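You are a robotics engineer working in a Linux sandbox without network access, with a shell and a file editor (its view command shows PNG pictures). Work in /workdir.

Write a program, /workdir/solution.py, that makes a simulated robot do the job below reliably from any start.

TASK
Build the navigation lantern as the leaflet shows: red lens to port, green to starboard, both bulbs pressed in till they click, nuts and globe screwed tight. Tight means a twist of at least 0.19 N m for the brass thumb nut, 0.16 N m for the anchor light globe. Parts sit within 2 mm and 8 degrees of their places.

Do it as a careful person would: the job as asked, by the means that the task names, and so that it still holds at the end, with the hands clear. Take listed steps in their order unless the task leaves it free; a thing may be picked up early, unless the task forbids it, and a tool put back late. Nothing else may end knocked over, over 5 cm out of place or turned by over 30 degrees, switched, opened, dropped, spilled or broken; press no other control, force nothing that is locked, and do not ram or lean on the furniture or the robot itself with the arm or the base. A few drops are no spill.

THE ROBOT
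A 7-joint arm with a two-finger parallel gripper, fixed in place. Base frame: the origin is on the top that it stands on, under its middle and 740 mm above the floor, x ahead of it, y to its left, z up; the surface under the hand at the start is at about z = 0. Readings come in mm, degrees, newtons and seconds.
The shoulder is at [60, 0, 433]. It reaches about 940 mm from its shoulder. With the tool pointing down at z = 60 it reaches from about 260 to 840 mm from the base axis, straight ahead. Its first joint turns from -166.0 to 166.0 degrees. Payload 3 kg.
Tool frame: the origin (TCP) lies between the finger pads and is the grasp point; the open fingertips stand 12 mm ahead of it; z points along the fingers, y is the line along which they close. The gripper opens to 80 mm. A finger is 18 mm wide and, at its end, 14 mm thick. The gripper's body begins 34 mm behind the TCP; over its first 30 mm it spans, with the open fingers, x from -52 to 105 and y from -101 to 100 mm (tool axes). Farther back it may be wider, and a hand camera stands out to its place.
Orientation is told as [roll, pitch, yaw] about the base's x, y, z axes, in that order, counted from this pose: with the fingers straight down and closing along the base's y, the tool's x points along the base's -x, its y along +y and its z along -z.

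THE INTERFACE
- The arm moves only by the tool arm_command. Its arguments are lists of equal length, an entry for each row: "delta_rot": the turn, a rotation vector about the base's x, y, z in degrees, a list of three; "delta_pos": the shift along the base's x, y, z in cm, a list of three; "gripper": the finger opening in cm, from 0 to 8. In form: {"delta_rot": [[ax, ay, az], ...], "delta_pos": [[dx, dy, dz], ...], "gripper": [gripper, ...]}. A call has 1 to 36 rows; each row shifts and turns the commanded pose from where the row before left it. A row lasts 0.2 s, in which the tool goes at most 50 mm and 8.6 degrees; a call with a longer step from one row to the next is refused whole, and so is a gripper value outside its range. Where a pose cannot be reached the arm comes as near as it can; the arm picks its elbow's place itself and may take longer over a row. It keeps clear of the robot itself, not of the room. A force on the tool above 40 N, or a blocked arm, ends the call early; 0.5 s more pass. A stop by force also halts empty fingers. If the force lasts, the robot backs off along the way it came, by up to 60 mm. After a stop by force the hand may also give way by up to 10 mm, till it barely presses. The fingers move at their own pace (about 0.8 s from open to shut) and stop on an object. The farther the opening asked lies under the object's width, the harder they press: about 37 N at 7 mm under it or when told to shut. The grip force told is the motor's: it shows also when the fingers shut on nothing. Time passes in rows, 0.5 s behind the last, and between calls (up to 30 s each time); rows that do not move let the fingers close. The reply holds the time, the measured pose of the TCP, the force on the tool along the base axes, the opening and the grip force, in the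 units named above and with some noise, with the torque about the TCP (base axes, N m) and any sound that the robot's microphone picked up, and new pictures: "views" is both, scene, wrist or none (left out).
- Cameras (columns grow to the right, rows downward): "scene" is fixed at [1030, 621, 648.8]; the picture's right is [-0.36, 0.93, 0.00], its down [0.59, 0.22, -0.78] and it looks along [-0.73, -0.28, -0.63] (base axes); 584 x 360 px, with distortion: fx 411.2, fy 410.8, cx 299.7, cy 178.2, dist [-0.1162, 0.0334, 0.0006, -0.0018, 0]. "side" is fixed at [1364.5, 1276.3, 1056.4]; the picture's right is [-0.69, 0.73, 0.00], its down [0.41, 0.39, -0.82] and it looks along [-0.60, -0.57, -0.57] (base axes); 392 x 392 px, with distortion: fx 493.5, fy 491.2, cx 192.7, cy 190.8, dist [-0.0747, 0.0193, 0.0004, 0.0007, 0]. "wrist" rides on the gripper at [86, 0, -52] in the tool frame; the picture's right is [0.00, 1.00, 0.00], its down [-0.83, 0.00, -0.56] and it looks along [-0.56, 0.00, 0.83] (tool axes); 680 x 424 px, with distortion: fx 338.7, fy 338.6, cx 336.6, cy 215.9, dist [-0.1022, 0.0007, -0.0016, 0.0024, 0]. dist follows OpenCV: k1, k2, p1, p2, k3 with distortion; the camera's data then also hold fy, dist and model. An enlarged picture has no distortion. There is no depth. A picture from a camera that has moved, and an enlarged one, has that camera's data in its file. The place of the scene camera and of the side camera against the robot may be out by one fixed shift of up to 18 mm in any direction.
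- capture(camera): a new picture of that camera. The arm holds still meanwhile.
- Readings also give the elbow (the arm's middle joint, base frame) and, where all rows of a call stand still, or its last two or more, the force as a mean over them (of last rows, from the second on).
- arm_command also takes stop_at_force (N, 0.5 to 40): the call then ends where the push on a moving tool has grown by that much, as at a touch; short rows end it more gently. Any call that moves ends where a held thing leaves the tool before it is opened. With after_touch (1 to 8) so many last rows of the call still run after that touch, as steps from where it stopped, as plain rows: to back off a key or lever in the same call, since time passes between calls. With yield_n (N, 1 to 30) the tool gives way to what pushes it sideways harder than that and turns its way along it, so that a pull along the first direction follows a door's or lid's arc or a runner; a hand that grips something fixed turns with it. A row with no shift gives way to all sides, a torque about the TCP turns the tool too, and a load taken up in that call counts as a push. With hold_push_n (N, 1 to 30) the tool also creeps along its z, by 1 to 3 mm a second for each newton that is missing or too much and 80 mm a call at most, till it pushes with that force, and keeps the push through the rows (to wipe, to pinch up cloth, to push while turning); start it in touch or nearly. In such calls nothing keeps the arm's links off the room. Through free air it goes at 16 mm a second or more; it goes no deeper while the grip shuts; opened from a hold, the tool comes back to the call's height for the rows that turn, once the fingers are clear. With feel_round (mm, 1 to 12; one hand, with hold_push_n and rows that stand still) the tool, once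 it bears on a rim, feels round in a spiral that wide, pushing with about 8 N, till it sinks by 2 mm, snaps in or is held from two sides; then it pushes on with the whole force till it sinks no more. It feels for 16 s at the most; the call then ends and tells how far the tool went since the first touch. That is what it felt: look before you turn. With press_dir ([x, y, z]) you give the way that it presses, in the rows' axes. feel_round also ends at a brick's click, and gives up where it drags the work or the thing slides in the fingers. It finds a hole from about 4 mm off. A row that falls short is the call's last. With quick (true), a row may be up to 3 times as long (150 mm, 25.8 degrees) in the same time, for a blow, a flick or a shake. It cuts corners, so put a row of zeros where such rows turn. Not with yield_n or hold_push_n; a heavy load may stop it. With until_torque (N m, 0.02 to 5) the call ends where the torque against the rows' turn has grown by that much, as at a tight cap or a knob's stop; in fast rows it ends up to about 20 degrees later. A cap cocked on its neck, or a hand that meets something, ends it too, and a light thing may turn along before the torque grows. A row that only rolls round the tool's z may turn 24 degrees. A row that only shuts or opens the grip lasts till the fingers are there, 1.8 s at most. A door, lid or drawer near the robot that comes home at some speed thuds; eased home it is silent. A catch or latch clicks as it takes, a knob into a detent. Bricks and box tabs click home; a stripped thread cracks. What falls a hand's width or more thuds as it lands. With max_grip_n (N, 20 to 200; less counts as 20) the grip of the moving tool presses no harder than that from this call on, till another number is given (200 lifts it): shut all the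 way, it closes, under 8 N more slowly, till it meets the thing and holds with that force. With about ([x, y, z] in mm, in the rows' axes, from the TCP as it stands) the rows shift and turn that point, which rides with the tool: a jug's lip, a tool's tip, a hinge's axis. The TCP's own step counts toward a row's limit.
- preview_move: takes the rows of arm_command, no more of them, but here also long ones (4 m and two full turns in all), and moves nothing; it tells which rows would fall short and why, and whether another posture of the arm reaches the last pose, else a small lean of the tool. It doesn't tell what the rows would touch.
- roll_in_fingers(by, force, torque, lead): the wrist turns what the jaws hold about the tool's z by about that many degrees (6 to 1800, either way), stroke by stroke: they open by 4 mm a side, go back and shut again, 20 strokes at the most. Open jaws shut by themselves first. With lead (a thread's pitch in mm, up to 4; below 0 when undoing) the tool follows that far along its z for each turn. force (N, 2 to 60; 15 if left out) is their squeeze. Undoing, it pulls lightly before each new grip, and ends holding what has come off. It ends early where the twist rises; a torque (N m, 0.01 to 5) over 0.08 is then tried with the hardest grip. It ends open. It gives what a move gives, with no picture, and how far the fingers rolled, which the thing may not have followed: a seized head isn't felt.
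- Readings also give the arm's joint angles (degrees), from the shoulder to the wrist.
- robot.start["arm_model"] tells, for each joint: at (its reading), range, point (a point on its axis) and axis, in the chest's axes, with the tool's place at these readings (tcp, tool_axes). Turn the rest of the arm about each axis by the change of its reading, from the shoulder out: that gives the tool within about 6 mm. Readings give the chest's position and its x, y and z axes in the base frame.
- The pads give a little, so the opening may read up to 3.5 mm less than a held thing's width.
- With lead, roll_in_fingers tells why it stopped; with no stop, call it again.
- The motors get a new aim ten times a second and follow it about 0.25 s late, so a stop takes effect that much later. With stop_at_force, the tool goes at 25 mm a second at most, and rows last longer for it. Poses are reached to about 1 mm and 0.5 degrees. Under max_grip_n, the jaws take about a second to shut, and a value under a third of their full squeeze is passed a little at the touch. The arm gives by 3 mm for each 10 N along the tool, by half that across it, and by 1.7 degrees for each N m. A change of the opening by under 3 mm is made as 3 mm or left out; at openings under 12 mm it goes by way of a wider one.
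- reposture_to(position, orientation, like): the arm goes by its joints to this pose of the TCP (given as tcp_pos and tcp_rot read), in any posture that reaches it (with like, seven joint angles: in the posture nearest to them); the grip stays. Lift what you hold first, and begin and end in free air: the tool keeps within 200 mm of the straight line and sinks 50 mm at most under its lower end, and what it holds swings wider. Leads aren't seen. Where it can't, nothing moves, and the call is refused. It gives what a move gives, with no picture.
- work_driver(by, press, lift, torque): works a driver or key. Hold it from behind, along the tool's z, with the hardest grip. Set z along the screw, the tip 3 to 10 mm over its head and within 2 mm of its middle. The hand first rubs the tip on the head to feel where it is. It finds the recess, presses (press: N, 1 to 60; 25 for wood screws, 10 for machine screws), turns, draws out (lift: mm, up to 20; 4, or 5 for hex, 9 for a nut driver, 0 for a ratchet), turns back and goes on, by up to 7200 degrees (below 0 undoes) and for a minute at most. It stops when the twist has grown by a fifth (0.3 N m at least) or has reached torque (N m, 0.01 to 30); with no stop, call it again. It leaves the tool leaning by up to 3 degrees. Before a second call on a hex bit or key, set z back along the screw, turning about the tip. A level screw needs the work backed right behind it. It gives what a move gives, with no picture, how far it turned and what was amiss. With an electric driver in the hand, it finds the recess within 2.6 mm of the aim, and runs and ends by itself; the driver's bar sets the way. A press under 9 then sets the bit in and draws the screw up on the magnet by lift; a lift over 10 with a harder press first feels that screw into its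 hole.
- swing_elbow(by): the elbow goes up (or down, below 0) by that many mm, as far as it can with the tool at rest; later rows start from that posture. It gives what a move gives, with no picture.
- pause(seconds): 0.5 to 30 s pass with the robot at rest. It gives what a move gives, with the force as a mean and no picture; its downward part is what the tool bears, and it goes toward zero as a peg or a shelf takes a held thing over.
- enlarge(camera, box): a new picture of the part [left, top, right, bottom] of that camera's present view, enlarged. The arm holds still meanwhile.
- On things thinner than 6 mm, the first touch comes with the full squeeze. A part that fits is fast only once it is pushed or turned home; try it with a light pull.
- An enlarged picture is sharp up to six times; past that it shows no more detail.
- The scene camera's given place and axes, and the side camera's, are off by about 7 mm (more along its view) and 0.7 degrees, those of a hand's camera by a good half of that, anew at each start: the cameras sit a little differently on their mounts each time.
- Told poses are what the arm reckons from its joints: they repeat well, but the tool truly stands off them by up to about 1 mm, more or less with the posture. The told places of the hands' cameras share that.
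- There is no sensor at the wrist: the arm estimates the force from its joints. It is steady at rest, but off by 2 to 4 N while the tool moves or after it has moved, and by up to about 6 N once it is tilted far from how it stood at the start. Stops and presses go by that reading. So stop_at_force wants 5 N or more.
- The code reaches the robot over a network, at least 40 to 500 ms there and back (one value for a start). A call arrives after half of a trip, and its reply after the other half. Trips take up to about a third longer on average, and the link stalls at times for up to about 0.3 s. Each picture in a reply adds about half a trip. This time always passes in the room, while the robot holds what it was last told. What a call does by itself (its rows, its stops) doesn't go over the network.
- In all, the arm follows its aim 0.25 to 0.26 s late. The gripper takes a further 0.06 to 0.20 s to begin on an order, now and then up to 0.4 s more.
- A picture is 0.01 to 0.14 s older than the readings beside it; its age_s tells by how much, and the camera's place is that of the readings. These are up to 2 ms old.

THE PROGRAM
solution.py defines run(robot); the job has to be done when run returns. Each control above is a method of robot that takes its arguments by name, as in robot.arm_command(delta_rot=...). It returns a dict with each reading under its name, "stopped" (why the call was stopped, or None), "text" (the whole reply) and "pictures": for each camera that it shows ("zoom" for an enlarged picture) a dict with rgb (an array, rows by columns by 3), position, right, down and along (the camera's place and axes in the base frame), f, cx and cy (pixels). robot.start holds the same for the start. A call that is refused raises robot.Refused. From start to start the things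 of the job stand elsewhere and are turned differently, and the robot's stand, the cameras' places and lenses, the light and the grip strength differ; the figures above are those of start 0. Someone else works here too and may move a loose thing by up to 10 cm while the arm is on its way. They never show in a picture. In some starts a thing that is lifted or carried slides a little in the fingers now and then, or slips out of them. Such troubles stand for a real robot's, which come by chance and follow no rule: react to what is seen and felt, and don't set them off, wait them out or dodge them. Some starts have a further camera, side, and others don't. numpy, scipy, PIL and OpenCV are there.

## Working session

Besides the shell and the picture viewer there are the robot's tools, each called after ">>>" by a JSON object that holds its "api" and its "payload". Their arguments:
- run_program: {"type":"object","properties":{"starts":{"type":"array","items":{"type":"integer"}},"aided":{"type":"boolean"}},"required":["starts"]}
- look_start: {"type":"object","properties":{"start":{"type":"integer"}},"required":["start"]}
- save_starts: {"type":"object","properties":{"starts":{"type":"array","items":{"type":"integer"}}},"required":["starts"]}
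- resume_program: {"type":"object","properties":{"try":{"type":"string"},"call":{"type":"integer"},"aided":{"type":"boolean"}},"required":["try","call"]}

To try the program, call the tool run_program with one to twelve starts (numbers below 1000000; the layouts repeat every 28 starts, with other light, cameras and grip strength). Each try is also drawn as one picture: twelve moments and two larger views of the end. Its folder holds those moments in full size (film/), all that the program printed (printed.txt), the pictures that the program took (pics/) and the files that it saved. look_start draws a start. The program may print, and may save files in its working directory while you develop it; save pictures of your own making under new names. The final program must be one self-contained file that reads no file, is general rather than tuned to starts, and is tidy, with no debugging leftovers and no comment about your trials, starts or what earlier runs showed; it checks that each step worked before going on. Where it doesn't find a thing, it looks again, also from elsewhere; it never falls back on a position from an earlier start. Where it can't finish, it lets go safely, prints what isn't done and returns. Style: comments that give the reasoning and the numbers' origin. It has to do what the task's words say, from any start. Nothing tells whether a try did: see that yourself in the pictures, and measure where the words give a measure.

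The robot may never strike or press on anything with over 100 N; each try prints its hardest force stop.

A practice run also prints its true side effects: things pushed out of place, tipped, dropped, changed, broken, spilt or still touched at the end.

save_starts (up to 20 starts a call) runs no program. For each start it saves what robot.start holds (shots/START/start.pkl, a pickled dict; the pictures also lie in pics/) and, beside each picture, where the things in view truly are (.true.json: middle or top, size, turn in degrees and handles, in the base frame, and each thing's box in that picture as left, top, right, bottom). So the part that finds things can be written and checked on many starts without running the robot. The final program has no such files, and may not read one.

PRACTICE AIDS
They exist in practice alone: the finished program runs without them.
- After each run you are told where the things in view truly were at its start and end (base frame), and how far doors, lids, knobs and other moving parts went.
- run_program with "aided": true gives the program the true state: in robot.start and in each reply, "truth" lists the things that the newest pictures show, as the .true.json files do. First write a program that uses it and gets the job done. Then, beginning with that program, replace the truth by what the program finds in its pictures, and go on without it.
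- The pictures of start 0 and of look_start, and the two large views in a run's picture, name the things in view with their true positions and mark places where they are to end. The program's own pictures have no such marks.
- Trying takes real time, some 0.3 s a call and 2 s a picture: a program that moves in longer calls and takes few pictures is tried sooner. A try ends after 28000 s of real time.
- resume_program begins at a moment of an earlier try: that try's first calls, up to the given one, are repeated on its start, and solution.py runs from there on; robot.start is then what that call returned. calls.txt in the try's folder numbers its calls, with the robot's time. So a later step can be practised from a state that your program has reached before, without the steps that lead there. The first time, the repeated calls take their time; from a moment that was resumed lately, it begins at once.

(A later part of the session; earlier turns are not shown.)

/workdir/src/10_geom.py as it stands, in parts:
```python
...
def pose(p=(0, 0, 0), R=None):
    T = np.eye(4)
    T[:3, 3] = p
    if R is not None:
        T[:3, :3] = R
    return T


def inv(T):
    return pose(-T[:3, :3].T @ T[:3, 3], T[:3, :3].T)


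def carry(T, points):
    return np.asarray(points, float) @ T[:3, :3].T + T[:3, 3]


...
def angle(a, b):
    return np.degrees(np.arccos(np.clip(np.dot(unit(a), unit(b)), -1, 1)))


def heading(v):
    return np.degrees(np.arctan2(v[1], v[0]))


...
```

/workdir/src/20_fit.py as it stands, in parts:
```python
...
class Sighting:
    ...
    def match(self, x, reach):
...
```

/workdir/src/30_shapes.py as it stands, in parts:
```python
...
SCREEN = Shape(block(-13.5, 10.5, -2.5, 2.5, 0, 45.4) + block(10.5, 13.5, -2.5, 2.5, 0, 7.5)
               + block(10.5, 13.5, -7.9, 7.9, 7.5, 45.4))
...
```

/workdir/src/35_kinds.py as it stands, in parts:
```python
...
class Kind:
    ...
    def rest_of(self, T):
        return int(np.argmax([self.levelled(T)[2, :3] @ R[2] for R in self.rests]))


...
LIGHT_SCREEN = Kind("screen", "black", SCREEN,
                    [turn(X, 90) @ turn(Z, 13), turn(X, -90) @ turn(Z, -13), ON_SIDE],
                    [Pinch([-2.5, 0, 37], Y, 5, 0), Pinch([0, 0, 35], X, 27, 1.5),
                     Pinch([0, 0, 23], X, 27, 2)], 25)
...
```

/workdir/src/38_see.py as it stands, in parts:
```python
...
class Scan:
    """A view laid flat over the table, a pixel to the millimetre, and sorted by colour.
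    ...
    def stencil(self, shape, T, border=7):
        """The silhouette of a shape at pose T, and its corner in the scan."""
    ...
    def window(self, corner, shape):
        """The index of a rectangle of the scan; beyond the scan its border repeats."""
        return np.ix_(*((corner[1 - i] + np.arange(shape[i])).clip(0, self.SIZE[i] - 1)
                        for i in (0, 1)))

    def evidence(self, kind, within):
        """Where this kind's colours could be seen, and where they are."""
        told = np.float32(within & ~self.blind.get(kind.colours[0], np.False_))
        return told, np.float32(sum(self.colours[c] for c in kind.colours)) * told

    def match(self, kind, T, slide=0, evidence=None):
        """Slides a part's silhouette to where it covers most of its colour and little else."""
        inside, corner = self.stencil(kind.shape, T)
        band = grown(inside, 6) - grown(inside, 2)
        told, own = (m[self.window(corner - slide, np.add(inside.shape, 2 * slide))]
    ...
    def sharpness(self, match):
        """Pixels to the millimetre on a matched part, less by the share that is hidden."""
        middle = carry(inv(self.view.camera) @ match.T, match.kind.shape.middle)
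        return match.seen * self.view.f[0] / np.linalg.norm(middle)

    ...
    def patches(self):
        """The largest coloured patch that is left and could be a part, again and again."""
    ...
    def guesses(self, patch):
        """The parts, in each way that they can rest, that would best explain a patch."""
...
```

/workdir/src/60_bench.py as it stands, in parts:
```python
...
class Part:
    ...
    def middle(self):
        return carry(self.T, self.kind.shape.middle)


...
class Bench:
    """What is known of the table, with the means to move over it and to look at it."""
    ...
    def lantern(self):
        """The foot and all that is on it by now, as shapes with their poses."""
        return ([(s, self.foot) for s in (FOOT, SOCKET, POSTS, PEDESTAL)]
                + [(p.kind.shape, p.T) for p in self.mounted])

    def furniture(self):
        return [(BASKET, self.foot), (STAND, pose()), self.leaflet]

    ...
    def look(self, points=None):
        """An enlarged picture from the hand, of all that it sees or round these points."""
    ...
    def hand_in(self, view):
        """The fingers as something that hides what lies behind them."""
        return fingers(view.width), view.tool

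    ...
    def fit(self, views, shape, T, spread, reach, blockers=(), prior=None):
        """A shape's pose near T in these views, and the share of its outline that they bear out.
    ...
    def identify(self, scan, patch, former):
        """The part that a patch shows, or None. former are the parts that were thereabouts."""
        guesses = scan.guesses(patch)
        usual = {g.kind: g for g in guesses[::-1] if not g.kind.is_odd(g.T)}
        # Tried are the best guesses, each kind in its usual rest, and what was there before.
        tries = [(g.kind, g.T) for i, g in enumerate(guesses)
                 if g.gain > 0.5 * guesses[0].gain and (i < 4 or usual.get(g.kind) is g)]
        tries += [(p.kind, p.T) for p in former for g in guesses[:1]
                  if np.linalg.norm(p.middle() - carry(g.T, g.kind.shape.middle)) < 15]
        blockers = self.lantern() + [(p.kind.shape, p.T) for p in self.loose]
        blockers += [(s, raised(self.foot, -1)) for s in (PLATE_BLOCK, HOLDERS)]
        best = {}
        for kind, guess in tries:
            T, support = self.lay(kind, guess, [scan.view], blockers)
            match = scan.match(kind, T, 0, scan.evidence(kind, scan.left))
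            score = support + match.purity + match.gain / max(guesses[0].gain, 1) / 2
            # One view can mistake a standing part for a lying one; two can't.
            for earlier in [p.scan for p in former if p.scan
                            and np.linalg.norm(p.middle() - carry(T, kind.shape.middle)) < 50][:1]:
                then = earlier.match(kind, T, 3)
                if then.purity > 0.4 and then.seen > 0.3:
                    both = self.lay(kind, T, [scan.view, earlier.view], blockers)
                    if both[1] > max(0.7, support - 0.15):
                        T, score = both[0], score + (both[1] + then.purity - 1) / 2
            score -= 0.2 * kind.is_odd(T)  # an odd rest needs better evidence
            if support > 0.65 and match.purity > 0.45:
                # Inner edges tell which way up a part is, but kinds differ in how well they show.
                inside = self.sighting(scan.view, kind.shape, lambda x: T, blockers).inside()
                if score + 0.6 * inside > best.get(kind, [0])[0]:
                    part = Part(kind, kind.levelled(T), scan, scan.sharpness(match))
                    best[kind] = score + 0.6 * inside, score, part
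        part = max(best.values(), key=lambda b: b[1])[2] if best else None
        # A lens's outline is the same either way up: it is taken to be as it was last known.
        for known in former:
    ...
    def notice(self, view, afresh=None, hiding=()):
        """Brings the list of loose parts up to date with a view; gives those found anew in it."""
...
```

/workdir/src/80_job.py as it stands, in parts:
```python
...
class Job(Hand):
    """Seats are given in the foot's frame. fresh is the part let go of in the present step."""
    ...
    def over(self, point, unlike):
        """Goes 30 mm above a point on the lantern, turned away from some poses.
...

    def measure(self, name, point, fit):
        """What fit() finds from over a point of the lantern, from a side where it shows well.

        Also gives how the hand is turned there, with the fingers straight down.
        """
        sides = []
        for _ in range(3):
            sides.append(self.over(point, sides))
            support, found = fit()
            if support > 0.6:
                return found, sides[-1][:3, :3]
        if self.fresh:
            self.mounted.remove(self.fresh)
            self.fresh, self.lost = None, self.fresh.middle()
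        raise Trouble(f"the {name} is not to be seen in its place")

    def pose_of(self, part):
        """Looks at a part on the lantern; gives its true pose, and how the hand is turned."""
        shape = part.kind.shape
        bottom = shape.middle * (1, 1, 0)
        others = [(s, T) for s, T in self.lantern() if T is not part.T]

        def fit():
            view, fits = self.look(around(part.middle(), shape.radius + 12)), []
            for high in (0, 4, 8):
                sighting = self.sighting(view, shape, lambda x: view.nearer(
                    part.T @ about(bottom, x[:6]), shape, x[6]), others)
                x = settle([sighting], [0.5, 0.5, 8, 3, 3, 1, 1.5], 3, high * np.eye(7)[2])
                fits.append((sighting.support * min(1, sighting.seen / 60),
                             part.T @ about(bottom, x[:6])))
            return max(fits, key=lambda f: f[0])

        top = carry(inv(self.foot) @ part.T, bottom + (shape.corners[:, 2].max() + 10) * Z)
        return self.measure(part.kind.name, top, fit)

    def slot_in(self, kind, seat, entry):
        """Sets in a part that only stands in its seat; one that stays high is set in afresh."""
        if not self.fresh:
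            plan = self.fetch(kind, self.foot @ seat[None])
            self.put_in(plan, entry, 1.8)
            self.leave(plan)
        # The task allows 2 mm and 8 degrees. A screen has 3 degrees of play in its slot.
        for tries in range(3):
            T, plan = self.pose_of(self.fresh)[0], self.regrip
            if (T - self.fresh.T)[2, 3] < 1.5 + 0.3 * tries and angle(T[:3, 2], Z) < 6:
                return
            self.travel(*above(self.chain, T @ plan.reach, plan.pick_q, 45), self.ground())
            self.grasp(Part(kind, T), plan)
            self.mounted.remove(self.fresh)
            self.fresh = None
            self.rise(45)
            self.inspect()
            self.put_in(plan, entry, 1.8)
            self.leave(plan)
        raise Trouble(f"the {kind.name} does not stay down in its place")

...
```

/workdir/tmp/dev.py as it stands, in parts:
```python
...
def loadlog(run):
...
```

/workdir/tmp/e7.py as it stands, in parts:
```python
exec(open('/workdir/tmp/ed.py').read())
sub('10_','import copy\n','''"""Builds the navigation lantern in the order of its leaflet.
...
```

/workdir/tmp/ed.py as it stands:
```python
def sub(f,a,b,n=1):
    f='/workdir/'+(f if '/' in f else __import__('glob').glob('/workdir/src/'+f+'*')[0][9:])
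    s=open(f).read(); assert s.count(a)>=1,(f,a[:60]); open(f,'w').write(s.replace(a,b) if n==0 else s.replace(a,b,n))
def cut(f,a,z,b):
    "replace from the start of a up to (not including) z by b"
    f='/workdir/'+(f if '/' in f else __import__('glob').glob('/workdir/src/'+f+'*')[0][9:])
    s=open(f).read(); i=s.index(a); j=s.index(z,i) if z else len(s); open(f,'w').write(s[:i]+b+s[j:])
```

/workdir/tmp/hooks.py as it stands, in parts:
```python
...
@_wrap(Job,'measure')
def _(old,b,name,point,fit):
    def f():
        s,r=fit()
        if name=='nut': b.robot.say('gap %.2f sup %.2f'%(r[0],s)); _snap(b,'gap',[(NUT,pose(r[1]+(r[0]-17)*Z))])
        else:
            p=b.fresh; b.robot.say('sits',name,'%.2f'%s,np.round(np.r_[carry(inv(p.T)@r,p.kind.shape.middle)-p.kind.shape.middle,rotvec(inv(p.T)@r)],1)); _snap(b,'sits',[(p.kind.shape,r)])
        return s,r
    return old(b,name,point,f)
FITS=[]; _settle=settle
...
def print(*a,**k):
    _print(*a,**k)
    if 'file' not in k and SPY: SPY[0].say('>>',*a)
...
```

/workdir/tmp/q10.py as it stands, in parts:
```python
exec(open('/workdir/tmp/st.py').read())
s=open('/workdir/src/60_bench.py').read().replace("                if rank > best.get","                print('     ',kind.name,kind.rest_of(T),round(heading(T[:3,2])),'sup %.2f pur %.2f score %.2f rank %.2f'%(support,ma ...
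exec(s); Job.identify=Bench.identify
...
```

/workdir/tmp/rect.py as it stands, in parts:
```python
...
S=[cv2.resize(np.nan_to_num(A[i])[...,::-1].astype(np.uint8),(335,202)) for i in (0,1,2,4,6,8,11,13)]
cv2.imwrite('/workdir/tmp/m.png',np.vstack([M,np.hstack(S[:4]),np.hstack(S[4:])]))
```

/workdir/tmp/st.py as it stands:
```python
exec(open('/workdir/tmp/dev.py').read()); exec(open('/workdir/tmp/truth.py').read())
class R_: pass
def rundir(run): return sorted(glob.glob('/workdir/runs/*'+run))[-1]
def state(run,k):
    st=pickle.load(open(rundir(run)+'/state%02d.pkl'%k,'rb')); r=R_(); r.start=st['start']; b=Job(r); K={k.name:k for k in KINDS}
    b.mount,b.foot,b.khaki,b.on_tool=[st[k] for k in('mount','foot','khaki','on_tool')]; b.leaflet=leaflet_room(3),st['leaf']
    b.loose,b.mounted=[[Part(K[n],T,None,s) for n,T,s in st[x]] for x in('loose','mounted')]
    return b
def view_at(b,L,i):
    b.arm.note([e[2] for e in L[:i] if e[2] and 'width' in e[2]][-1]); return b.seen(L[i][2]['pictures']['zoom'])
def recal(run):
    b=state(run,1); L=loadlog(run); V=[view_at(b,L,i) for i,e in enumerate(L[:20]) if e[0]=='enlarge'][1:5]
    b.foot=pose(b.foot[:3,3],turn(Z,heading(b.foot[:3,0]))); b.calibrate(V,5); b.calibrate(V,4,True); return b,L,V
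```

```bash
cd /workdir; cat > tmp/q11.py <<'E'
exec(open('/workdir/tmp/st.py').read())
L=loadlog('033_start68'); b=state('033_start68',3)
ns=[i for i,e in enumerate(L[:260]) if e[0]=='enlarge' and i>133]
print(ns)
sc=[p for p in b.loose if p.kind is LIGHT_SCREEN]; print([(p.middle().round(1),p.sharp) for p in sc], b.foot[:3,3], carry(inv(b.foot),sc[0].middle()))
ims=[]
for n in ns[:3]:
    view=view_at(b,L,n)
    scan=Scan(view,b.foot,[b.hand_in(view),*b.lantern(),*b.furniture()],b.khaki)
    m=scan.match(LIGHT_SCREEN,sc[0].T,4); print(n,m[:3],scan.sharpness(m),scan.eye.round())
    ins,corner=scan.stencil(SCREEN,sc[0].T,60); w=scan.window(corner,ins.shape)
    im=np.dstack([scan.open[w]*120,scan.colours['black'][w]*255,ins*255]).astype(np.uint8)
    ims.append(cv2.resize(im,(400,400),interpolation=cv2.INTER_NEAREST))
    for patch in scan.patches():
        g=scan.guesses(patch); print('  patch',patch.sum(),[(x.kind.name,round(x.gain),round(x.purity,2),round(x.seen,2)) for x in g[:3]]); scan.left&=~patch
    ims.append(cv2.resize(view.rgb[...,::-1].astype(np.uint8),(640,400)))
cv2.imwrite('tmp/m.png',np.vstack([np.hstack(ims[i:i+2]) for i in range(0,6,2)]))
E
python tmp/q11.py; grep -n 'leaflet_room' -A14 src/30_shapes.py | head -40; grep -n '#' runs/033_start68/trace.txt | sed -n 70,140p | cut -c1-200 | grep -v 'notice 0.[12]s \[\]'
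```

```text
[136, 139, 142, 145, 148, 151, 154, 157, 160, 163, 166, 169, 172, 175, 178, 181, 184, 187, 191, 194, 197, 200, 203, 206, 209, 212, 215, 218, 221, 224, 227, 230, 233, 236, 242, 247, 254, 257]
[(array([424.9, 172.5,  31.6]), np.float64(3.4781771204931786))] [394.45 280.01  -0.43] [107.53  30.41  32.07]
136 (np.float32(438.68848), np.float32(0.75686944), np.float64(1.0)) 1.6927596480303813 [107. 137. 189.]
  patch 3741 [('deck', 3672, np.float32(0.98), np.float64(0.51)), ('deck', 3557, np.float32(0.97), np.float64(0.5)), ('deck', 3374, np.float32(0.97), np.float64(0.47))]
  patch 642 [('deck', 2938, np.float32(0.71), np.float64(0.92)), ('deck', 2883, np.float32(0.7), np.float64(0.94)), ('deck', 2847, np.float32(0.69), np.float64(0.95))]
139 (np.float32(933.0955), np.float32(0.86935496), np.float64(1.0)) 1.6896890075682094 [215.  31. 189.]
  patch 5003 [('deck', 4891, np.float32(0.98), np.float64(0.69)), ('deck', 4807, np.float32(0.97), np.float64(0.7)), ('deck', 4691, np.float32(0.95), np.float64(0.7))]
  patch 2814 [('green lens', 2578, np.float32(0.92), np.float64(0.73)), ('green lens', 2537, np.float32(0.95), np.float64(0.72)), ('green lens', 2242, np.float32(0.9), np.float64(0.54))]
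  patch 1085 [('deck', 4433, np.float32(0.8), np.float64(0.95)), ('deck', 4380, np.float32(0.82), np.float64(0.89)), ('globe', 4173, np.float32(0.87), np.float64(0.99))]
142 (np.float32(384.7606), np.float32(0.74424756), np.float64(1.0)) 1.7010512752233362 [108. -77. 189.]
  patch 1280 [('green lens', 1059, np.float32(0.88), np.float64(0.5)), ('green lens', 1058, np.float32(0.86), np.float64(0.52)), ('green lens', 956, np.float32(0.89), np.float64(0.4))]
  patch 663 [('deck', 3034, np.float32(0.72), np.float64(0.89)), ('globe', 2894, np.float32(0.77), np.float64(0.98)), ('deck', 2869, np.float32(0.72), np.float64(0.87))]
99:def leaflet_room(wider):
100-    """The leaflet and the room under it, as steps."""
101-    return Shape([face for z in range(0, LEAFLET_TOP, 5) for face in
102-                  block(z * LEAFLET_LEAN - 2, 195, -211 - wider, 211 + wider, 0, z + 5)])
311:   # notice 1.6s ['screen r0 [425.2,171.9,31.7] s2.1'] gone ['screen']
312:   # plan 0.3s screen cost 3.6 final False w27 o39 T0 tilt 0>0 to [684.4,180.0,8.8] r0
316:   # notice 3.1s [] gone []
323:   # inhand screen 0.94/210 [-1.  -0.1  1.   0.3 -4.1  0.5] w 27.2 SLID
329:   # inhand screen 0.94/210 [-0.   0.   0.   0.2 -0.1  0.2] w 27.2 
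337:   # notice 1.0s ['screen r1 [669.2,204.9,14.3] s1.6'] gone []
338:   # plan 0.7s screen cost 13.3 final False w27 o42 T1 tilt 13>13 to [776.8,203.9,14.2] r1
342:   # notice 2.5s ['green lens r0 [636.4,232.5,31.5] s5.8'] gone ['green lens', 'screen', 'screen']
343:   # >> Trouble: the screen is no longer as it was seen
348:   # notice 0.9s ['screen r1 [668.8,203.9,14.3] s0.7'] gone []
352:   # notice 1.3s ['screen r1 [669.0,204.1,14.3] s1.7'] gone ['screen']
353:   # plan 0.2s screen None
354:   # plan 0.2s screen cost 15.0 final False w27 o42 T1 tilt 45>45 to [714.4,200.0,8.8] r0
355:   # plan 0.2s screen cost 15.0 final False w27 o42 T1 tilt 45>45 to [714.4,200.0,8.8] r0
356:   # plan 0.2s screen None
357:   # plan 0.3s screen None
358:   # plan 0.5s green lens cost 2.1 final False w4 o16 T0 tilt 0>0 to [562.1,430.0,8.8] r0
362:   # notice 2.0s ['green lens r0 [636.3,232.8,31.6] s3.3', 'screen r1 [669.6,204.5,14.6] s3.1'] gone ['green lens', 'screen']
369:   # inhand green lens 1.00/176 [-0.  -0.3 -0.   0.9 -0.2  1. ] w 4.5 
374:   # inhand green lens 1.00/178 [-0.  -0.3 -0.1  1.  -0.2  0.9] w 4.5 
382:   # notice 1.6s ['screen r1 [669.4,204.7,14.4] s2.0'] gone ['screen']
383:   # plan 0.2s screen cost 15.0 final False w27 o42 T1 tilt 45>45 to [714.4,200.0,8.8] r0
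387:   # notice 1.2s ['screen r1 [669.3,204.1,15.6] s4.5'] gone ['screen']
394:   # inhand screen 0.79/211 [ 0.1  0.4  1.  -4.  -2.3  1.5] w 27.2 SLID
400:   # inhand screen 0.97/213 [-0.3 -0.1 -0.1 -1.1  1.3 -1.6] w 27.2 
408:   # notice 0.8s ['screen r0 [714.2,198.4,31.3] s1.7'] gone ['screen']
409:   # plan 0.1s screen cost 1.3 final True w5 o17 T0 tilt 0>0 to [365.1,292.2,45.3] r0
413:   # notice 1.2s ['screen r0 [714.2,198.6,31.6] s4.3'] gone ['screen']
420:   # inhand screen 1.00/95 [ 0.   0.1 -0.2 -0.1 -0.6  0. ] w 5.1 
424:   # inhand screen 1.00/95 [ 0.   0.1 -0.2 -0.  -0.6  0.1] w 5.1 
427:   # foot [-0.11 -0.43 -0.33 -0.01 -0.   -0.02]
434:   # lower screen True off [-0.2,-0.2,0.4] calls 5
437:   # inhand screen 0.55/0 [ 0.   0.1 -0.2 -0.  -0.6  0.1] w 5.1 
438:   # put_in screen height 0.2 calls 10
446:   # sits screen 0.98 [-0.3 -0.1 -0.2  0.  -0.6  0.3]
447:   # DONE 3 set the starboard screen in t0 real 1042
448:   # STATE 4 call 334
452:   # notice 1.0s ['green lens r0 [595.0,430.9,30.9] s1.4', 'red lens r0 [645.2,382.3,31.1] s1.7'] gone ['red lens', 'green lens']
456:   # RIBS [0.20000000298023224,8.300000190734863] up 1.0
457:   # plan 0.1s red lens cost 0.9 final True w4 o16 T0 tilt 0>0 to [394.4,280.0,45.3] r0
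461:   # notice 0.8s ['red lens r0 [645.1,382.2,31.5] s3.9'] gone ['red lens']
468:   # inhand red lens 1.00/169 [-0.2 -0.3 -0.2  0.9  0.1  0.1] w 4.5 
474:   # inhand red lens 1.00/168 [-0.1 -0.3 -0.1  1.   0.2  0.2] w 4.5 
477:   # foot [-0.27  0.55 -0.18 -0.1   0.04 -0.02]
481:   # lower red lens True off [-0.4,-0.2,-0.4] calls 2
484:   # inhand red lens 1.00/26 [-0.1 -0.3 -0.1  1.   0.2  0.2] w 4.5 
485:   # put_in red lens height -0.4 calls 7
492:   # sits red lens 0.98 [ 0.5  0.2  0.6 -0.4 -0.1  0.1]
493:   # DONE 4 set the red lens in to port t0 real 1101
494:   # STATE 5 call 367
498:   # notice 1.1s ['green lens r0 [595.0,430.0,31.3] s2.3'] gone ['green lens']
502:   # RIBS [0.4000000059604645,3.799999952316284] up 1.0
503:   # plan 0.1s green lens cost 1.1 final True w4 o16 T0 tilt 0>0 to [394.4,280.0,45.3] r0
507:   # notice 0.7s ['green lens r0 [594.7,429.8,31.5] s3.3'] gone ['green lens']
514:   # inhand green lens 1.00/171 [-0.2 -0.3 -0.1  1.  -0.2  0. ] w 4.5 
518:   # inhand green lens 1.00/167 [-0.1 -0.3 -0.1  1.1 -0.1  0.1] w 4.5 
521:   # foot [ 0.8   0.48  0.05 -0.1   0.02  0.05]
525:   # lower green lens True off [0.2,0.2,-0.4] calls 2
528:   # inhand green lens 0.97/37 [ 0.  -0.3 -0.1  0.9  0.   0. ] w 4.5 
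529:   # put_in green lens height -0.4 calls 7
536:   # sits green lens 0.89 [-0.1  0.2  0.8 -0.2 -0.1  0.1]
537:   # DONE 5 set the green lens in to starboard t0 real 1172
538:   # STATE 6 call 398
```

View /workdir/tmp/m.png

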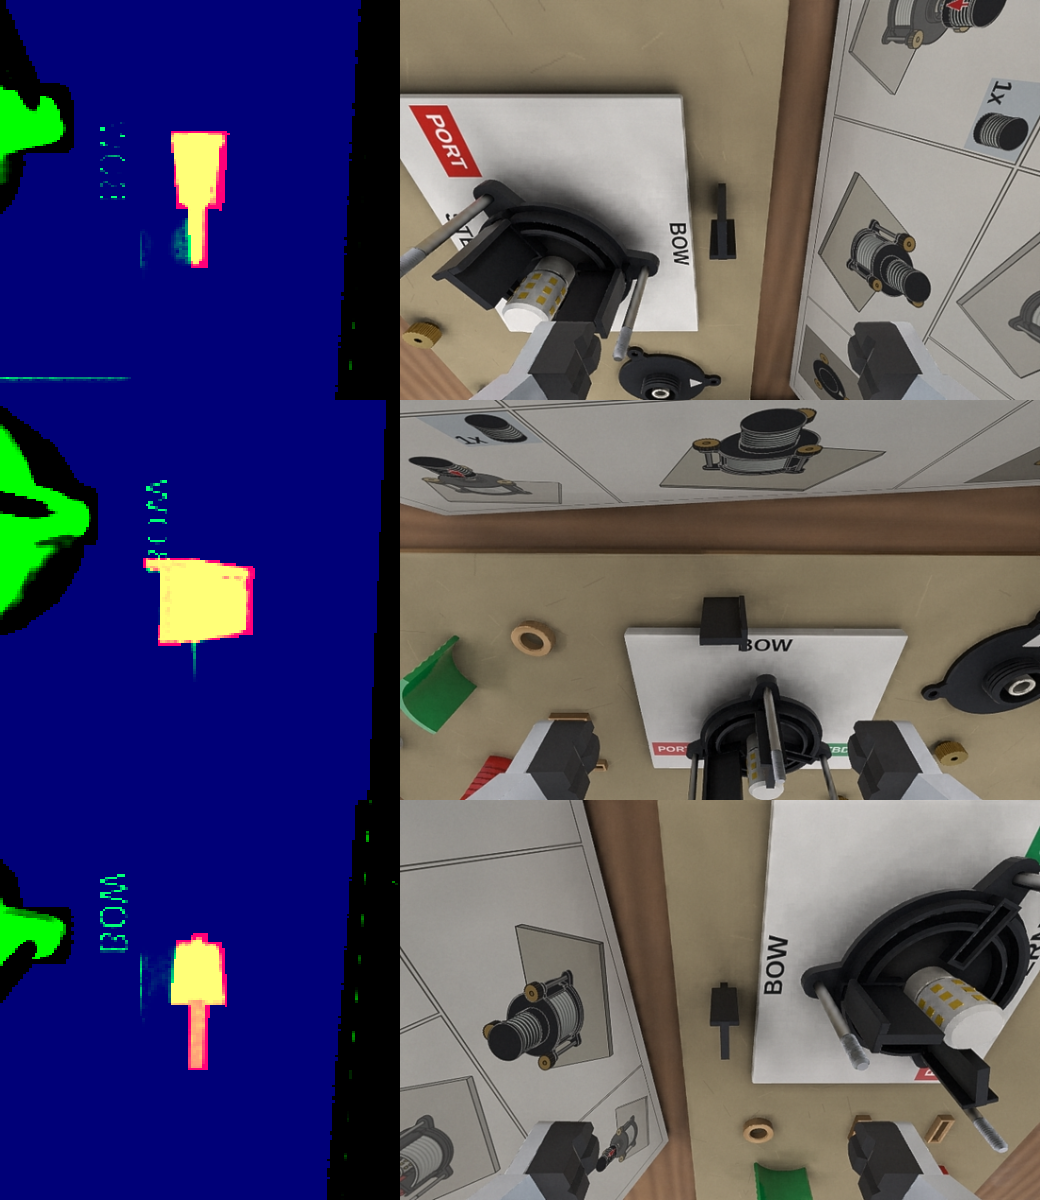

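```bash
cd /workdir; cat > tmp/q12.py <<'E'
exec(open('/workdir/tmp/st.py').read())
s=open('/workdir/src/60_bench.py').read().replace("            if support > 0.65 and match.purity > 0.45:","            print('     ',kind.name,kind.rest_of(T),round(heading(T[:3,0])),carry(T,kind.shape.middle).round(1),'sup %.2f pur %.2f score %.2f'%(support,match.purity,score))\n            if support > 0.65 and match.purity > 0.45:").replace("        usual = {g.kind","        print('  patch',patch.sum(),[(x.kind.name,round(x.gain)) for x in guesses[:4]])\n        usual = {g.kind")
exec(s); Job.identify=Bench.identify
L=loadlog('033_start68')
for n in (136,139,142):
    b=state('033_start68',3); sc=[p for p in b.loose if p.kind is LIGHT_SCREEN]
    if n==136: print([(p.kind.name,p.middle().round(),round(p.sharp,1)) for p in b.loose])
    print(n,[(p.kind.name,p.middle().round(1)) for p in b.notice(view_at(b,L,n),sc[0])])
E
python tmp/q12.py
```

```text
[('deck', array([195., 231.,  18.]), np.float64(0.7)), ('globe', array([ 26., 290.,  36.]), np.float64(0.8)), ('small bulb', array([173., 431.,  18.]), np.float64(0.8)), ('nut', array([202., 340.,  16.]), np.float64(0.7)), ('nut', array([ 46., 396.,  16.]), np.float64(0.8)), ('red lens', array([644., 382.,  31.]), np.float64(0.8)), ('green lens', array([636., 232.,  31.]), np.float64(2.1)), ('stern lens', array([751., 316.,  31.]), np.float64(1.5)), ('screen', array([425., 172.,  32.]), np.float64(3.5)), ('nut', array([287., 449.,  16.]), np.float64(2.1))]
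  patch 642 [('deck', 2938), ('deck', 2883), ('deck', 2847), ('deck', 2608)]
      deck 0 -126 [430.  206.   28.5] sup 0.26 pur 0.70 score 1.50
      deck 0 -92 [438.9 205.9  28.4] sup 0.17 pur 0.70 score 1.40
      deck 0 -68 [438.8 205.5  28.6] sup 0.14 pur 0.69 score 1.35
      deck 0 -25 [440.6 206.5  28.5] sup 0.20 pur 0.68 score 1.35
      globe 0 -90 [451.8 201.8  47.3] sup 0.24 pur 0.67 score 1.26
136 []
  patch 1085 [('deck', 4433), ('deck', 4380), ('globe', 4173), ('globe', 4054)]
      deck 0 -80 [442.8 203.5  28.6] sup 0.19 pur 0.78 score 1.50
      deck 0 -100 [433.2 202.4  28.6] sup 0.13 pur 0.77 score 1.38
      globe 1 -142 [431.6 188.   46.4] sup 0.37 pur 0.87 score 1.61
      globe 1 37 [433.4 188.5  46.4] sup 0.32 pur 0.86 score 1.53
      globe 0 -90 [432.5 189.4  47.3] sup 0.27 pur 0.83 score 1.56
139 []
  patch 663 [('deck', 3034), ('globe', 2894), ('deck', 2869), ('globe', 2661)]
      deck 0 -65 [448.4 205.4  28.5] sup 0.20 pur 0.72 score 1.46
      globe 1 38 [414.4 200.1  46.5] sup 0.29 pur 0.78 score 1.45
      deck 0 -121 [435.6 201.9  32.2] sup 0.21 pur 0.73 score 1.49
      globe 1 46 [418.6 202.6  46.4] sup 0.28 pur 0.78 score 1.43
      globe 0 -90 [413.2 204.6  49.5] sup 0.37 pur 0.74 score 1.60
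142 []
```

```bash
cd /workdir; cp -r src src_bak10; cat > tmp/e1.py <<'E'
exec(open('/workdir/tmp/ed.py').read())
sub('38','''        """Where this kind's colours could be seen, and where they are."""
        told = np.float32(within & ~self.blind.get(kind.colours[0], np.False_))
        return told, np.float32(sum(self.colours[c] for c in kind.colours)) * told
''','''        """Where this kind's colours could be seen, and where they are.

        In front of something of its own colour, only a part's other colour tells.
        """
        own = sum(self.colours[c] * ~self.blind.get(c, np.False_) for c in kind.colours)
        told = np.float32(within & ~(self.blind.get(kind.colours[-1], np.False_) & (own < 0.5)))
        return told, np.float32(own) * told
''')
sub('60','''        tries += [(p.kind, p.T) for p in former for g in guesses[:1]
                  if np.linalg.norm(p.middle() - carry(g.T, g.kind.shape.middle)) < 15]
''','''        tries += [(p.kind, p.T) for p in former if any(
            np.linalg.norm(p.middle() - carry(g.T, g.kind.shape.middle)) < 15 for g in guesses)]
''')
E
python tmp/e1.py; python tmp/q12.py | tail -22; cat tmp/truth.py; cat tmp/dev.py; grep -h 'sits screen' runs/03[23]_start*/trace.txt | awk '{print $0}' | cut -c1-80 | head -70
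```

```text
[('deck', array([195., 231.,  18.]), np.float64(0.7)), ('globe', array([ 26., 290.,  36.]), np.float64(0.8)), ('small bulb', array([173., 431.,  18.]), np.float64(0.8)), ('nut', array([202., 340.,  16.]), np.float64(0.7)), ('nut', array([ 46., 396.,  16.]), np.float64(0.8)), ('red lens', array([644., 382.,  31.]), np.float64(0.8)), ('green lens', array([636., 232.,  31.]), np.float64(2.1)), ('stern lens', array([751., 316.,  31.]), np.float64(1.5)), ('screen', array([425., 172.,  32.]), np.float64(3.5)), ('nut', array([287., 449.,  16.]), np.float64(2.1))]
  patch 642 [('screen', 376), ('screen', 225), ('screen', 166), ('screen', 141)]
      screen 0 -179 [424.  173.1  31.3] sup 0.94 pur 0.77 score 2.30
      screen 3 -82 [395.6 171.9  22.4] sup 0.49 pur 0.61 score 1.14
      screen 0 -179 [424.  173.1  31.3] sup 0.94 pur 0.77 score 2.31
136 [('screen', array([424. , 173.1,  31.3]))]
  patch 1085 [('screen', 888), ('screen', 872), ('screen', 675), ('screen', 664)]
      screen 0 -179 [424.7 173.6  31.5] sup 1.00 pur 0.86 score 2.38
      screen 0 2 [424.  173.7  31.4] sup 0.89 pur 0.83 score 2.21
      screen 2 -172 [422.6 192.   14.2] sup 0.73 pur 0.72 score 1.58
      screen 1 -175 [422.9 192.2  14.3] sup 0.61 pur 0.72 score 1.48
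      screen 0 -179 [424.7 173.7  31.5] sup 1.00 pur 0.86 score 2.38
139 [('screen', array([424.7, 173.6,  31.5]))]
  patch 663 [('screen', 341), ('screen', 258), ('screen', 255), ('screen', 148)]
      screen 0 -179 [425.5 173.1  31.5] sup 1.00 pur 0.73 score 2.28
      screen 3 91 [431.2 173.2  22.5] sup 0.47 pur 0.69 score 1.40
      screen 3 98 [433.1 173.2  22.5] sup 0.53 pur 0.70 score 1.48
      screen 0 -179 [425.5 173.1  31.5] sup 1.00 pur 0.73 score 2.28
142 [('screen', array([425.5, 173.1,  31.5]))]
import json, glob
KIND={'large lantern bulb':LARGE_BULB,'small lantern bulb':SMALL_BULB,'red side lens':RED_LENS,'green side lens':GREEN_LENS,'white stern lens':STERN_LENS,'light screen':LIGHT_SCREEN,'lantern deck':LANTERN_DECK,'brass thumb nut':THUMB_NUT,'anchor light globe':ANCHOR_GLOBE}
def truth_of(n):
    out=[]
    for f in sorted(glob.glob(f'/workdir/shots/{n%28}/pics/*.true.json')):
        for t in json.load(open(f))['things']:
            if not any(o['name']==t['name'] and o['centre']==t['centre'] for o in out): out.append(t)
    return out
def true_pose(t):
    k=KIND[t['name']]; x,y,z=t['centre']; lv=9 if t['foot_top_z'][0]>4 else 0
    if t['tilt']>60:
        if 'bulb' in t['name']: return k.resting(1,x,y,9,t['yaw']-90)
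        return k.resting(1,x,y,lv,t['yaw'])
    return k.resting(0,x,y,lv,t['yaw']+(90 if 'deck' in t['name'] else 0))
def true_world(things):
    f=[t for t in things if t['name']=='lantern foot']
    if f: foot=pose([*f[0]['centre'][:2],0],turn(Z,f[0]['yaw']+90))
    else: f=[t for t in things if t['name']=='lantern deck']; foot=pose([*f[0]['centre'][:2],0],turn(Z,f[0]['yaw']+90))@pose([-49,200,0])
    l=[t for t in things if t['name']=='lantern leaflet']
    true_world.leaf=pose([*l[0]['centre'][:2],0],turn(Z,l[0]['yaw']+90))@pose([-96.5,0,0]) if l else foot@pose([172,0,0])
    return foot,[(KIND[t['name']],true_pose(t)) for t in things if t['name'] in KIND]
def statics(foot):
    return [carry(foot,f.triangles) for f in (BOARD_BLOCK,PLATE_BLOCK,FOOT,SOCKET,POSTS,PEDESTAL,HOLDERS,BASKET)]+[STAND.triangles,carry(true_world.leaf,leaflet_room(2).triangles)]
def seats_for(kind,foot,i=0):
    spin=lambda T:[T@pose(R=turn(Z,a)) for a in range(0,360,15)]
    S={LARGE_BULB:spin(pose([0,0,FLOOR])),SMALL_BULB:spin(pose([0,0,DECK_TOP])),LIGHT_SCREEN:[SLOTS[1+i%2]],RED_LENS:[pose([0,0,FLOOR],turn(Z,SECTOR/2))],GREEN_LENS:[pose([0,0,FLOOR],turn(Z,-SECTOR/2))],STERN_LENS:[pose([0,0,FLOOR],turn(Z,180))],LANTERN_DECK:[pose([0,0,DECK_SEAT])],THUMB_NUT:spin(shifted(STUDS[i%3],[0,0,DECK_TOP])),ANCHOR_GLOBE:spin(pose([0,0,DECK_TOP]))}[kind]
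    return foot@np.array(S)
ORDER=[LARGE_BULB,LIGHT_SCREEN,LIGHT_SCREEN,RED_LENS,GREEN_LENS,STERN_LENS,LANTERN_DECK,THUMB_NUT,THUMB_NUT,THUMB_NUT,SMALL_BULB,ANCHOR_GLOBE]
import pickle,sys,glob,time
for f in sorted(glob.glob('/workdir/src/[0-8]*.py')): exec(compile(open(f).read(),f,'exec'))
np.set_printoptions(precision=2,suppress=True,linewidth=170)
def overlay(view,items,gam=0.6,up=1):
    im=(255*(view.rgb/255.)**gam).astype(np.uint8)[...,::-1].copy()
    if up>1: im=cv2.resize(im,None,fx=up,fy=up,interpolation=cv2.INTER_CUBIC)
    for shape,Tc in items:
        try: P,al,rim=visible_edges(view,shape,Tc,count=500)
        except Exception as e: print(e); continue
        uv=(view.pixels(carry(Tc,P))+.5)*up-.5
        for (u,v),r in zip(uv,rim): im[min(int(round(v)),im.shape[0]-1),min(int(round(u)),im.shape[1]-1)]=(0,0,255) if r else (255,255,0)
    return im
def montage(ims,n,out='/workdir/tmp/m.png',labels=None,size=(680,424)):
    cs=[]
    for i,im in enumerate(ims):
        s=min(size[0]/im.shape[1],size[1]/im.shape[0])
        if abs(s-1)>.01: im=cv2.resize(im,(int(im.shape[1]*s),int(im.shape[0]*s)),interpolation=cv2.INTER_AREA if s<1 else cv2.INTER_CUBIC)
        c=np.zeros((size[1],size[0],3),np.uint8); c[:im.shape[0],:im.shape[1]]=im[:size[1],:size[0]]
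        if labels: cv2.putText(c,str(labels[i]),(4,14),0,0.45,(255,0,255),1)
        cs.append(c)
    while len(cs)%n: cs.append(np.zeros_like(cs[0]))
    cv2.imwrite(out,np.vstack([np.hstack(cs[i:i+n]) for i in range(0,len(cs),n)]))
def loadlog(run):
    import os
    if not os.path.exists(run): run=sorted(glob.glob('/workdir/runs/*'+run+'*'))[-1]
    out=[]
    with open(run+'/log.pkl','rb') as f:
        while True:
            try: e=pickle.load(f)
            except Exception: break
            if e[2] and e[0]!='start':
                for v in e[2].get('pictures',{}).values(): v['rgb']=cv2.imdecode(v['rgb'],1)
            out.append(e)
    return out
def gam(rgb,g=.7): return (255*(rgb[...,::-1]/255.)**g).astype(np.uint8)
   # sits screen 0.98 [-0.3  0.3  0.3 -0.1 -0.6 -0.5]
   # sits screen 0.98 [ 0.5 -0.1  2.   0.1  1.1 -0.1]
   # sits screen 0.96 [-0.1 -0.3  0.9  0.7  0.  -0.5]
   # sits screen 0.98 [ 0.2  0.5 -0.5 -0.3  0.3  0.3]
   # sits screen 0.96 [ 0.2 -0.1  1.4 -0.3  0.7 -0.2]
   # sits screen 0.99 [ 0.1 -0.2 -0.4  0.   0.2  0.2]
   # sits screen 0.99 [ 0.2  0.  -0.3 -0.1  0.3  0.5]
   # sits screen 1.00 [ 0.   0.4 -0.2 -0.3 -0.1  0.1]
   # sits screen 0.97 [0.2 0.1 0.9 0.  0.4 0. ]
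   # sits screen 0.99 [-0.  -0.2 -0.8  0.   0.5 -0.2]
   # sits screen 0.99 [-0.1 -0.5 -0.5  0.4  0.6  0.7]
   # sits screen 0.98 [ 0.2  0.3 -0.6  0.   0.5  0.1]
   # sits screen 0.93 [ 0.5 -0.3  1.6  0.1  1.1 -0.1]
   # sits screen 0.95 [ 0.4 -0.1  2.4  0.1  1.1  0.4]
   # sits screen 0.93 [ 0.5 -0.1  1.8  0.2  1.1 -0.2]
   # sits screen 0.97 [ 0.1 -0.1  1.1 -0.1  0.3  0. ]
   # sits screen 0.96 [ 0.4 -0.3  1.3  0.   0.8 -0.2]
   # sits screen 0.97 [-0.   0.2  0.   0.1 -0.2  0.1]
   # sits screen 0.97 [ 0.   0.1  1.4 -0.1  0.3  0.2]
   # sits screen 0.97 [ 0.5 -0.4  1.6  0.2  1.  -0.3]
   # sits screen 0.98 [ 0.2 -0.5  1.6  0.1  0.6 -0.5]
   # sits screen 0.98 [-0.3 -0.2  0.2 -0.1 -0.7  0. ]
   # sits screen 0.98 [ 0.3  0.4 -0.6  0.2  0.5 -0.1]
   # sits screen 0.96 [-0.1 -0.7 -0.9  0.4  0.5  0.6]
   # sits screen 0.96 [ 0.5  0.2  1.2 -0.2  1.   0.2]
   # sits screen 0.97 [0.3 0.  0.6 0.1 0.6 0. ]
   # sits screen 0.98 [ 0.1 -0.3  1.2  0.   0.5  0.5]
   # sits screen 0.99 [-0.1 -0.5  0.4  0.1 -0.3  0.2]
   # sits screen 0.97 [-0.3 -0.1 -0.1  0.  -0.6 -0.7]
   # sits screen 0.96 [ 0.6  0.3  2.1  0.1  1.1 -0.4]
   # sits screen 0.95 [ 0.5  0.   2.   0.1  1.2 -0.5]
   # sits screen 0.95 [ 0.5 -0.4  2.1  0.1  1.2 -0.2]
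   # sits screen 0.99 [-0.   0.5  1.4 -0.   0.4  0.2]
   # sits screen 0.95 [ 0.5 -0.1  1.5  0.1  0.9  0.8]
   # sits screen 0.98 [-0.1 -0.4 -0.2 -0.  -0.6  0.2]
   # sits screen 1.00 [-0.   0.3 -0.9  0.1  0.5 -0.2]
   # sits screen 0.93 [ 0.4  0.2  1.4 -0.1  0.8  0.4]
   # sits screen 0.88 [ 0.3 -0.4  0.4 -0.1  0.1  0. ]
   # sits screen 0.98 [ 0.6 -0.3  1.6  0.2  1.2 -0.4]
   # sits screen 0.94 [ 0.2 -0.1  0.7  0.   0.5  0.5]
   # sits screen 0.98 [-0.2  0.2  0.  -0.1 -0.5  0.3]
   # sits screen 0.98 [ 0.2 -0.6  1.2  0.   0.4 -0. ]
   # sits screen 0.98 [ 0.2 -0.1  0.9 -0.1  0.6  0.1]
   # sits screen 0.98 [-0.3 -0.1 -0.2  0.  -0.6  0.3]
   # sits screen 0.98 [ 0.4 -0.6  2.1  0.2  1.  -0.2]
   # sits screen 0.98 [ 0.4 -0.2  1.9  0.2  1.  -0.5]
   # sits screen 0.98 [ 0.4 -0.2  1.5  0.1  0.8 -0.5]
   # sits screen 0.98 [ 0.2  0.4  0.6 -0.2  0.5  0. ]
   # sits screen 0.98 [ 0.   0.1  0.2 -0.  -0.1  0.2]
   # sits screen 0.99 [-0.2 -0.3  0.6 -0.1 -0.6  0.1]
```

```bash
cd /workdir; cat > tmp/e2.py <<'E'
exec(open('/workdir/tmp/ed.py').read())
sub('80','''    def measure(self, name, point, fit):
        """What fit() finds from over a point of the lantern, from a side where it shows well.

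        Also gives how the hand is turned there, with the fingers straight down.
        """
        sides = []
        for _ in range(3):
            sides.append(self.over(point, sides))
            support, found = fit()
''','''    def measure(self, name, point, fit, unlike=()):
        """What fit() finds from over a point of the lantern, from a side where it shows well.

        Also gives how the hand is turned there, with the fingers straight down.
        """
        sides = [pose(R=R) for R in unlike]
        for _ in range(3):
            sides.append(self.over(point, sides))
            support, found = fit()
''')
sub('80','''    def pose_of(self, part):
''','''    def pose_of(self, part, unlike=()):
''')
sub('80','''        return self.measure(part.kind.name, top, fit)
''','''        return self.measure(part.kind.name, top, fit, unlike)
''')
sub('80','''        # The task allows 2 mm and 8 degrees. A screen has 3 degrees of play in its slot.
        for tries in range(3):
            T, plan = self.pose_of(self.fresh)[0], self.regrip
            if (T - self.fresh.T)[2, 3] < 1.5 + 0.3 * tries and angle(T[:3, 2], Z) < 6:
                return
''','''        for tries in range(3):
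            # From one side a lean can pass for height, so what seems high gets a second look.
            turns, plan = [], self.regrip
            for _ in range(2):
                T, R = self.pose_of(self.fresh, turns)
                turns.append(R)
                # The task allows 2 mm and 8 degrees. A screen has 3 degrees of play in its slot.
                if (T - self.fresh.T)[2, 3] < 1.5 + 0.25 * tries and angle(T[:3, 2], Z) < 6:
                    return
''')
E
python tmp/e2.py; sed -i 's/^def _(old,b,name,point,fit):/def _(old,b,name,point,fit,*a):/; s/    return old(b,name,point,f)$/    return old(b,name,point,f,*a)/' tmp/hooks.py; grep -n 'name,point' tmp/hooks.py; grep -n -B12 -A8 'none is free' runs/033_start59/trace.txt | cut -c1-230; ls tmp/*.py | tr '\n' ' '
```

```text
45:def _(old,b,name,point,fit,*a):
52:    return old(b,name,point,f,*a)
782-601 arm_command {n: 15,d: [0.0,0.0,0.8],r: [0.0,-0.0,279.5],g: 0.0,max_grip_n: 20} -> t1046 p[298.7,-152.8,113.5] r[0.1,0.1,85.4] F[-7.4,1.3,1.4] M[-0.02,-0.27,0.04] w24.1 g17.8  
783-602 arm_command {n: 14,d: [0.0,0.0,-0.8],r: [-0.0,0.0,-278.9],g: 0.0} -> t1049 p[298.5,-152.8,112.7] r[0.0,-0.1,166.2] F[-5.8,3.6,4.0] M[-0.07,-0.37,-0.09] w23.9 g16.5  
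784-603 arm_command {n: 1,d: [0.0,0.0,0.0],r: [0.0,0.0,0.0],g: 34.0} -> t1050 p[298.9,-153.0,112.7] r[0.0,-0.1,166.3] F[-2.0,1.5,0.2] M[-0.12,-0.24,-0.01] w33.8 g0.0  mean force: [-2.9, 2.14, 0.31]
785-604 arm_command {n: 1,d: [0.0,0.0,30.0],r: [2.7,4.2,0.0],g: 34.0} -> t1052 p[298.4,-152.8,142.7] r[-1.6,-4.7,166.2] F[-1.4,0.6,-0.1] M[0.11,0.0,-0.02] w33.8 g0.1  
786-605 arm_command {n: 1,d: [0.0,0.0,15.0],r: [0.0,0.0,0.0],g: 34.0} -> t1053 p[298.6,-152.6,157.8] r[-1.6,-4.7,166.3] F[-1.1,-0.5,0.4] M[-0.04,-0.07,-0.05] w33.8 g0.0  
787-606 arm_command {n: 1,d: [0.0,0.0,15.0],r: [0.0,0.0,0.0],g: 34.0} -> t1054 p[299.5,-153.3,172.9] r[-1.5,-4.7,166.3] F[-3.9,0.0,-1.0] M[0.07,-0.38,-0.13] w33.8 g0.0  
788-607 arm_command {n: 1,d: [0.0,0.0,30.0],r: [2.7,4.2,0.0],g: 34.0} -> t1055 p[298.9,-153.5,202.6] r[-3.3,-9.3,166.6] F[-2.6,0.5,0.9] M[-0.16,-0.29,-0.07] w33.8 g0.0  
789-608 arm_command {n: 2,d: [0.0,0.0,45.0],r: [0.0,0.0,0.0],g: 34.0} -> t1056 p[298.5,-153.3,247.8] r[-3.3,-9.3,166.6] F[-3.7,0.2,0.2] M[-0.02,-0.27,-0.24] w33.8 g0.1  
790-609 arm_command {n: 2,d: [0.0,0.0,45.0],r: [0.0,0.0,0.0],g: 34.0} -> t1058 p[299.1,-152.9,292.5] r[-3.3,-9.3,166.7] F[-4.1,-1.1,0.9] M[-0.08,-0.36,-0.03] w33.8 g0.1  
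791-610 arm_command {n: 2,d: [0.0,0.0,45.0],r: [0.0,0.0,0.0],g: 34.0} -> t1059 p[298.9,-153.0,338.1] r[-3.2,-9.2,166.7] F[-1.1,-0.1,1.7] M[-0.05,-0.06,-0.15] w33.8 g0.0  
792-611 arm_command {n: 1,d: [0.0,0.0,30.0],r: [0.0,0.0,0.0],g: 34.0} -> t1060 p[298.6,-152.8,367.3] r[-3.3,-9.2,166.7] F[-2.0,-0.1,0.1] M[-0.11,-0.16,-0.16] w33.8 g0.1  
793-612 arm_command {n: 1,d: [0.0,0.0,15.0],r: [0.0,0.0,0.0],g: 34.0} -> t1061 p[298.8,-152.8,383.4] r[-3.3,-9.3,166.7] F[-2.6,0.1,0.9] M[-0.13,-0.28,-0.14] w33.8 g0.1  
794:   # >> Trouble: stopped on the way: none is free
795-613 reposture_to {position: [298.8,-152.7,383.2],orientation: [-3.4,3.7,-75.1]} -> t1066 p[298.8,-152.6,383.3] r[-3.3,3.9,-74.9] F[-3.7,0.8,0.7] M[-0.05,-0.29,-0.06] w33.8 g0.1  
796-614 arm_command {n: 8,d: [0.0,0.0,-240.0],r: [0.0,-0.0,-0.0],g: 34.0} -> t1068 p[299.3,-152.8,143.5] r[-3.6,3.6,-75.0] F[-2.8,-0.6,0.4] M[-0.06,-0.26,0.02] w33.8 g0.0  
797-615 arm_command {n: 1,d: [0.0,0.0,0.0],r: [0.0,0.0,0.0],g: 80.0} -> t1070 p[299.2,-152.7,143.7] r[-3.6,3.6,-74.9] F[-2.8,-0.5,0.2] M[-0.06,-0.26,0.02] w80.0 g0.1  mean force: [-2.76, -0.55, 0.22]
798-616 pause {seconds: 0.5} -> t1071 p[299.2,-152.7,143.7] r[-3.6,3.6,-74.9] F[-2.7,-0.5,0.2] M[-0.06,-0.26,0.02] w80.0 g0.1  mean force: [-2.73, -0.58, 0.22]
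799-617 enlarge {camera: wrist,box: [0,0,680,424]} ->   0.73 times; it has an f, cx and cy of its own
800-   # foot [ 0.35 -0.88  0.18 -0.06  0.02  0.07]
801-618 pause {seconds: 0.5} -> t1072 p[299.2,-152.7,143.7] r[-3.6,3.6,-74.9] F[-2.8,-0.6,0.2] M[-0.05,-0.27,0.03] w80.0 g0.1  mean force: [-2.74, -0.56, 0.24]
802-619 enlarge {camera: wrist,box: [170,202,526,424]} ->   1.75 times; it has an f, cx and cy of its own
tmp/a.py tmp/b.py tmp/bias.py tmp/c12.py tmp/cal1.py tmp/cal10.py tmp/cal11.py tmp/cal3.py tmp/cal4.py tmp/cal5.py tmp/cal6.py tmp/cal7.py tmp/cal8.py tmp/cal9.py tmp/chk.py tmp/chk2.py tmp/chk3.py tmp/chk4.py tmp/col1.py tmp/col2.py tmp/dbg1.py tmp/dbg2.py tmp/det1.py tmp/dev.py tmp/dims.py tmp/e1.py tmp/e2.py tmp/e3.py tmp/e4.py tmp/e5.py tmp/e6.py tmp/e7.py tmp/ed.py tmp/ev.py tmp/ff.py tmp/foot1.py tmp/foot2.py tmp/foot3.py tmp/gap.py tmp/geo.py tmp/hand1.py tmp/hooks.py tmp/ik1.py tmp/ins.py tmp/ins2.py tmp/j4.py tmp/j5.py tmp/leaf1.py tmp/logm.py tmp/mj.py tmp/mont.py tmp/near.py tmp/p3.py tmp/p4.py tmp/p5.py tmp/p6.py tmp/parts1.py tmp/parts2.py tmp/plan1.py tmp/plan2.py tmp/pv.py tmp/q1.py tmp/q10.py tmp/q11.py tmp/q12.py tmp/q2.py tmp/q3.py tmp/q4.py tmp/q5.py tmp/q6.py tmp/q7.py tmp/q8.py tmp/q9.py tmp/rect.py tmp/reg.py tmp/rp.py tmp/seat.py tmp/sheet.py tmp/st.py tmp/sv.py tmp/sv1.py tmp/sw.py tmp/t1.py tmp/t1a.py tmp/t1b.py tmp/t1c.py tmp/t1d.py tmp/t1e.py tmp/t1f.py tmp/t1g.py tmp/t2.py tmp/t3.py tmp/tq.py tmp/truth.py tmp/x1.py tmp/z.py 
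```

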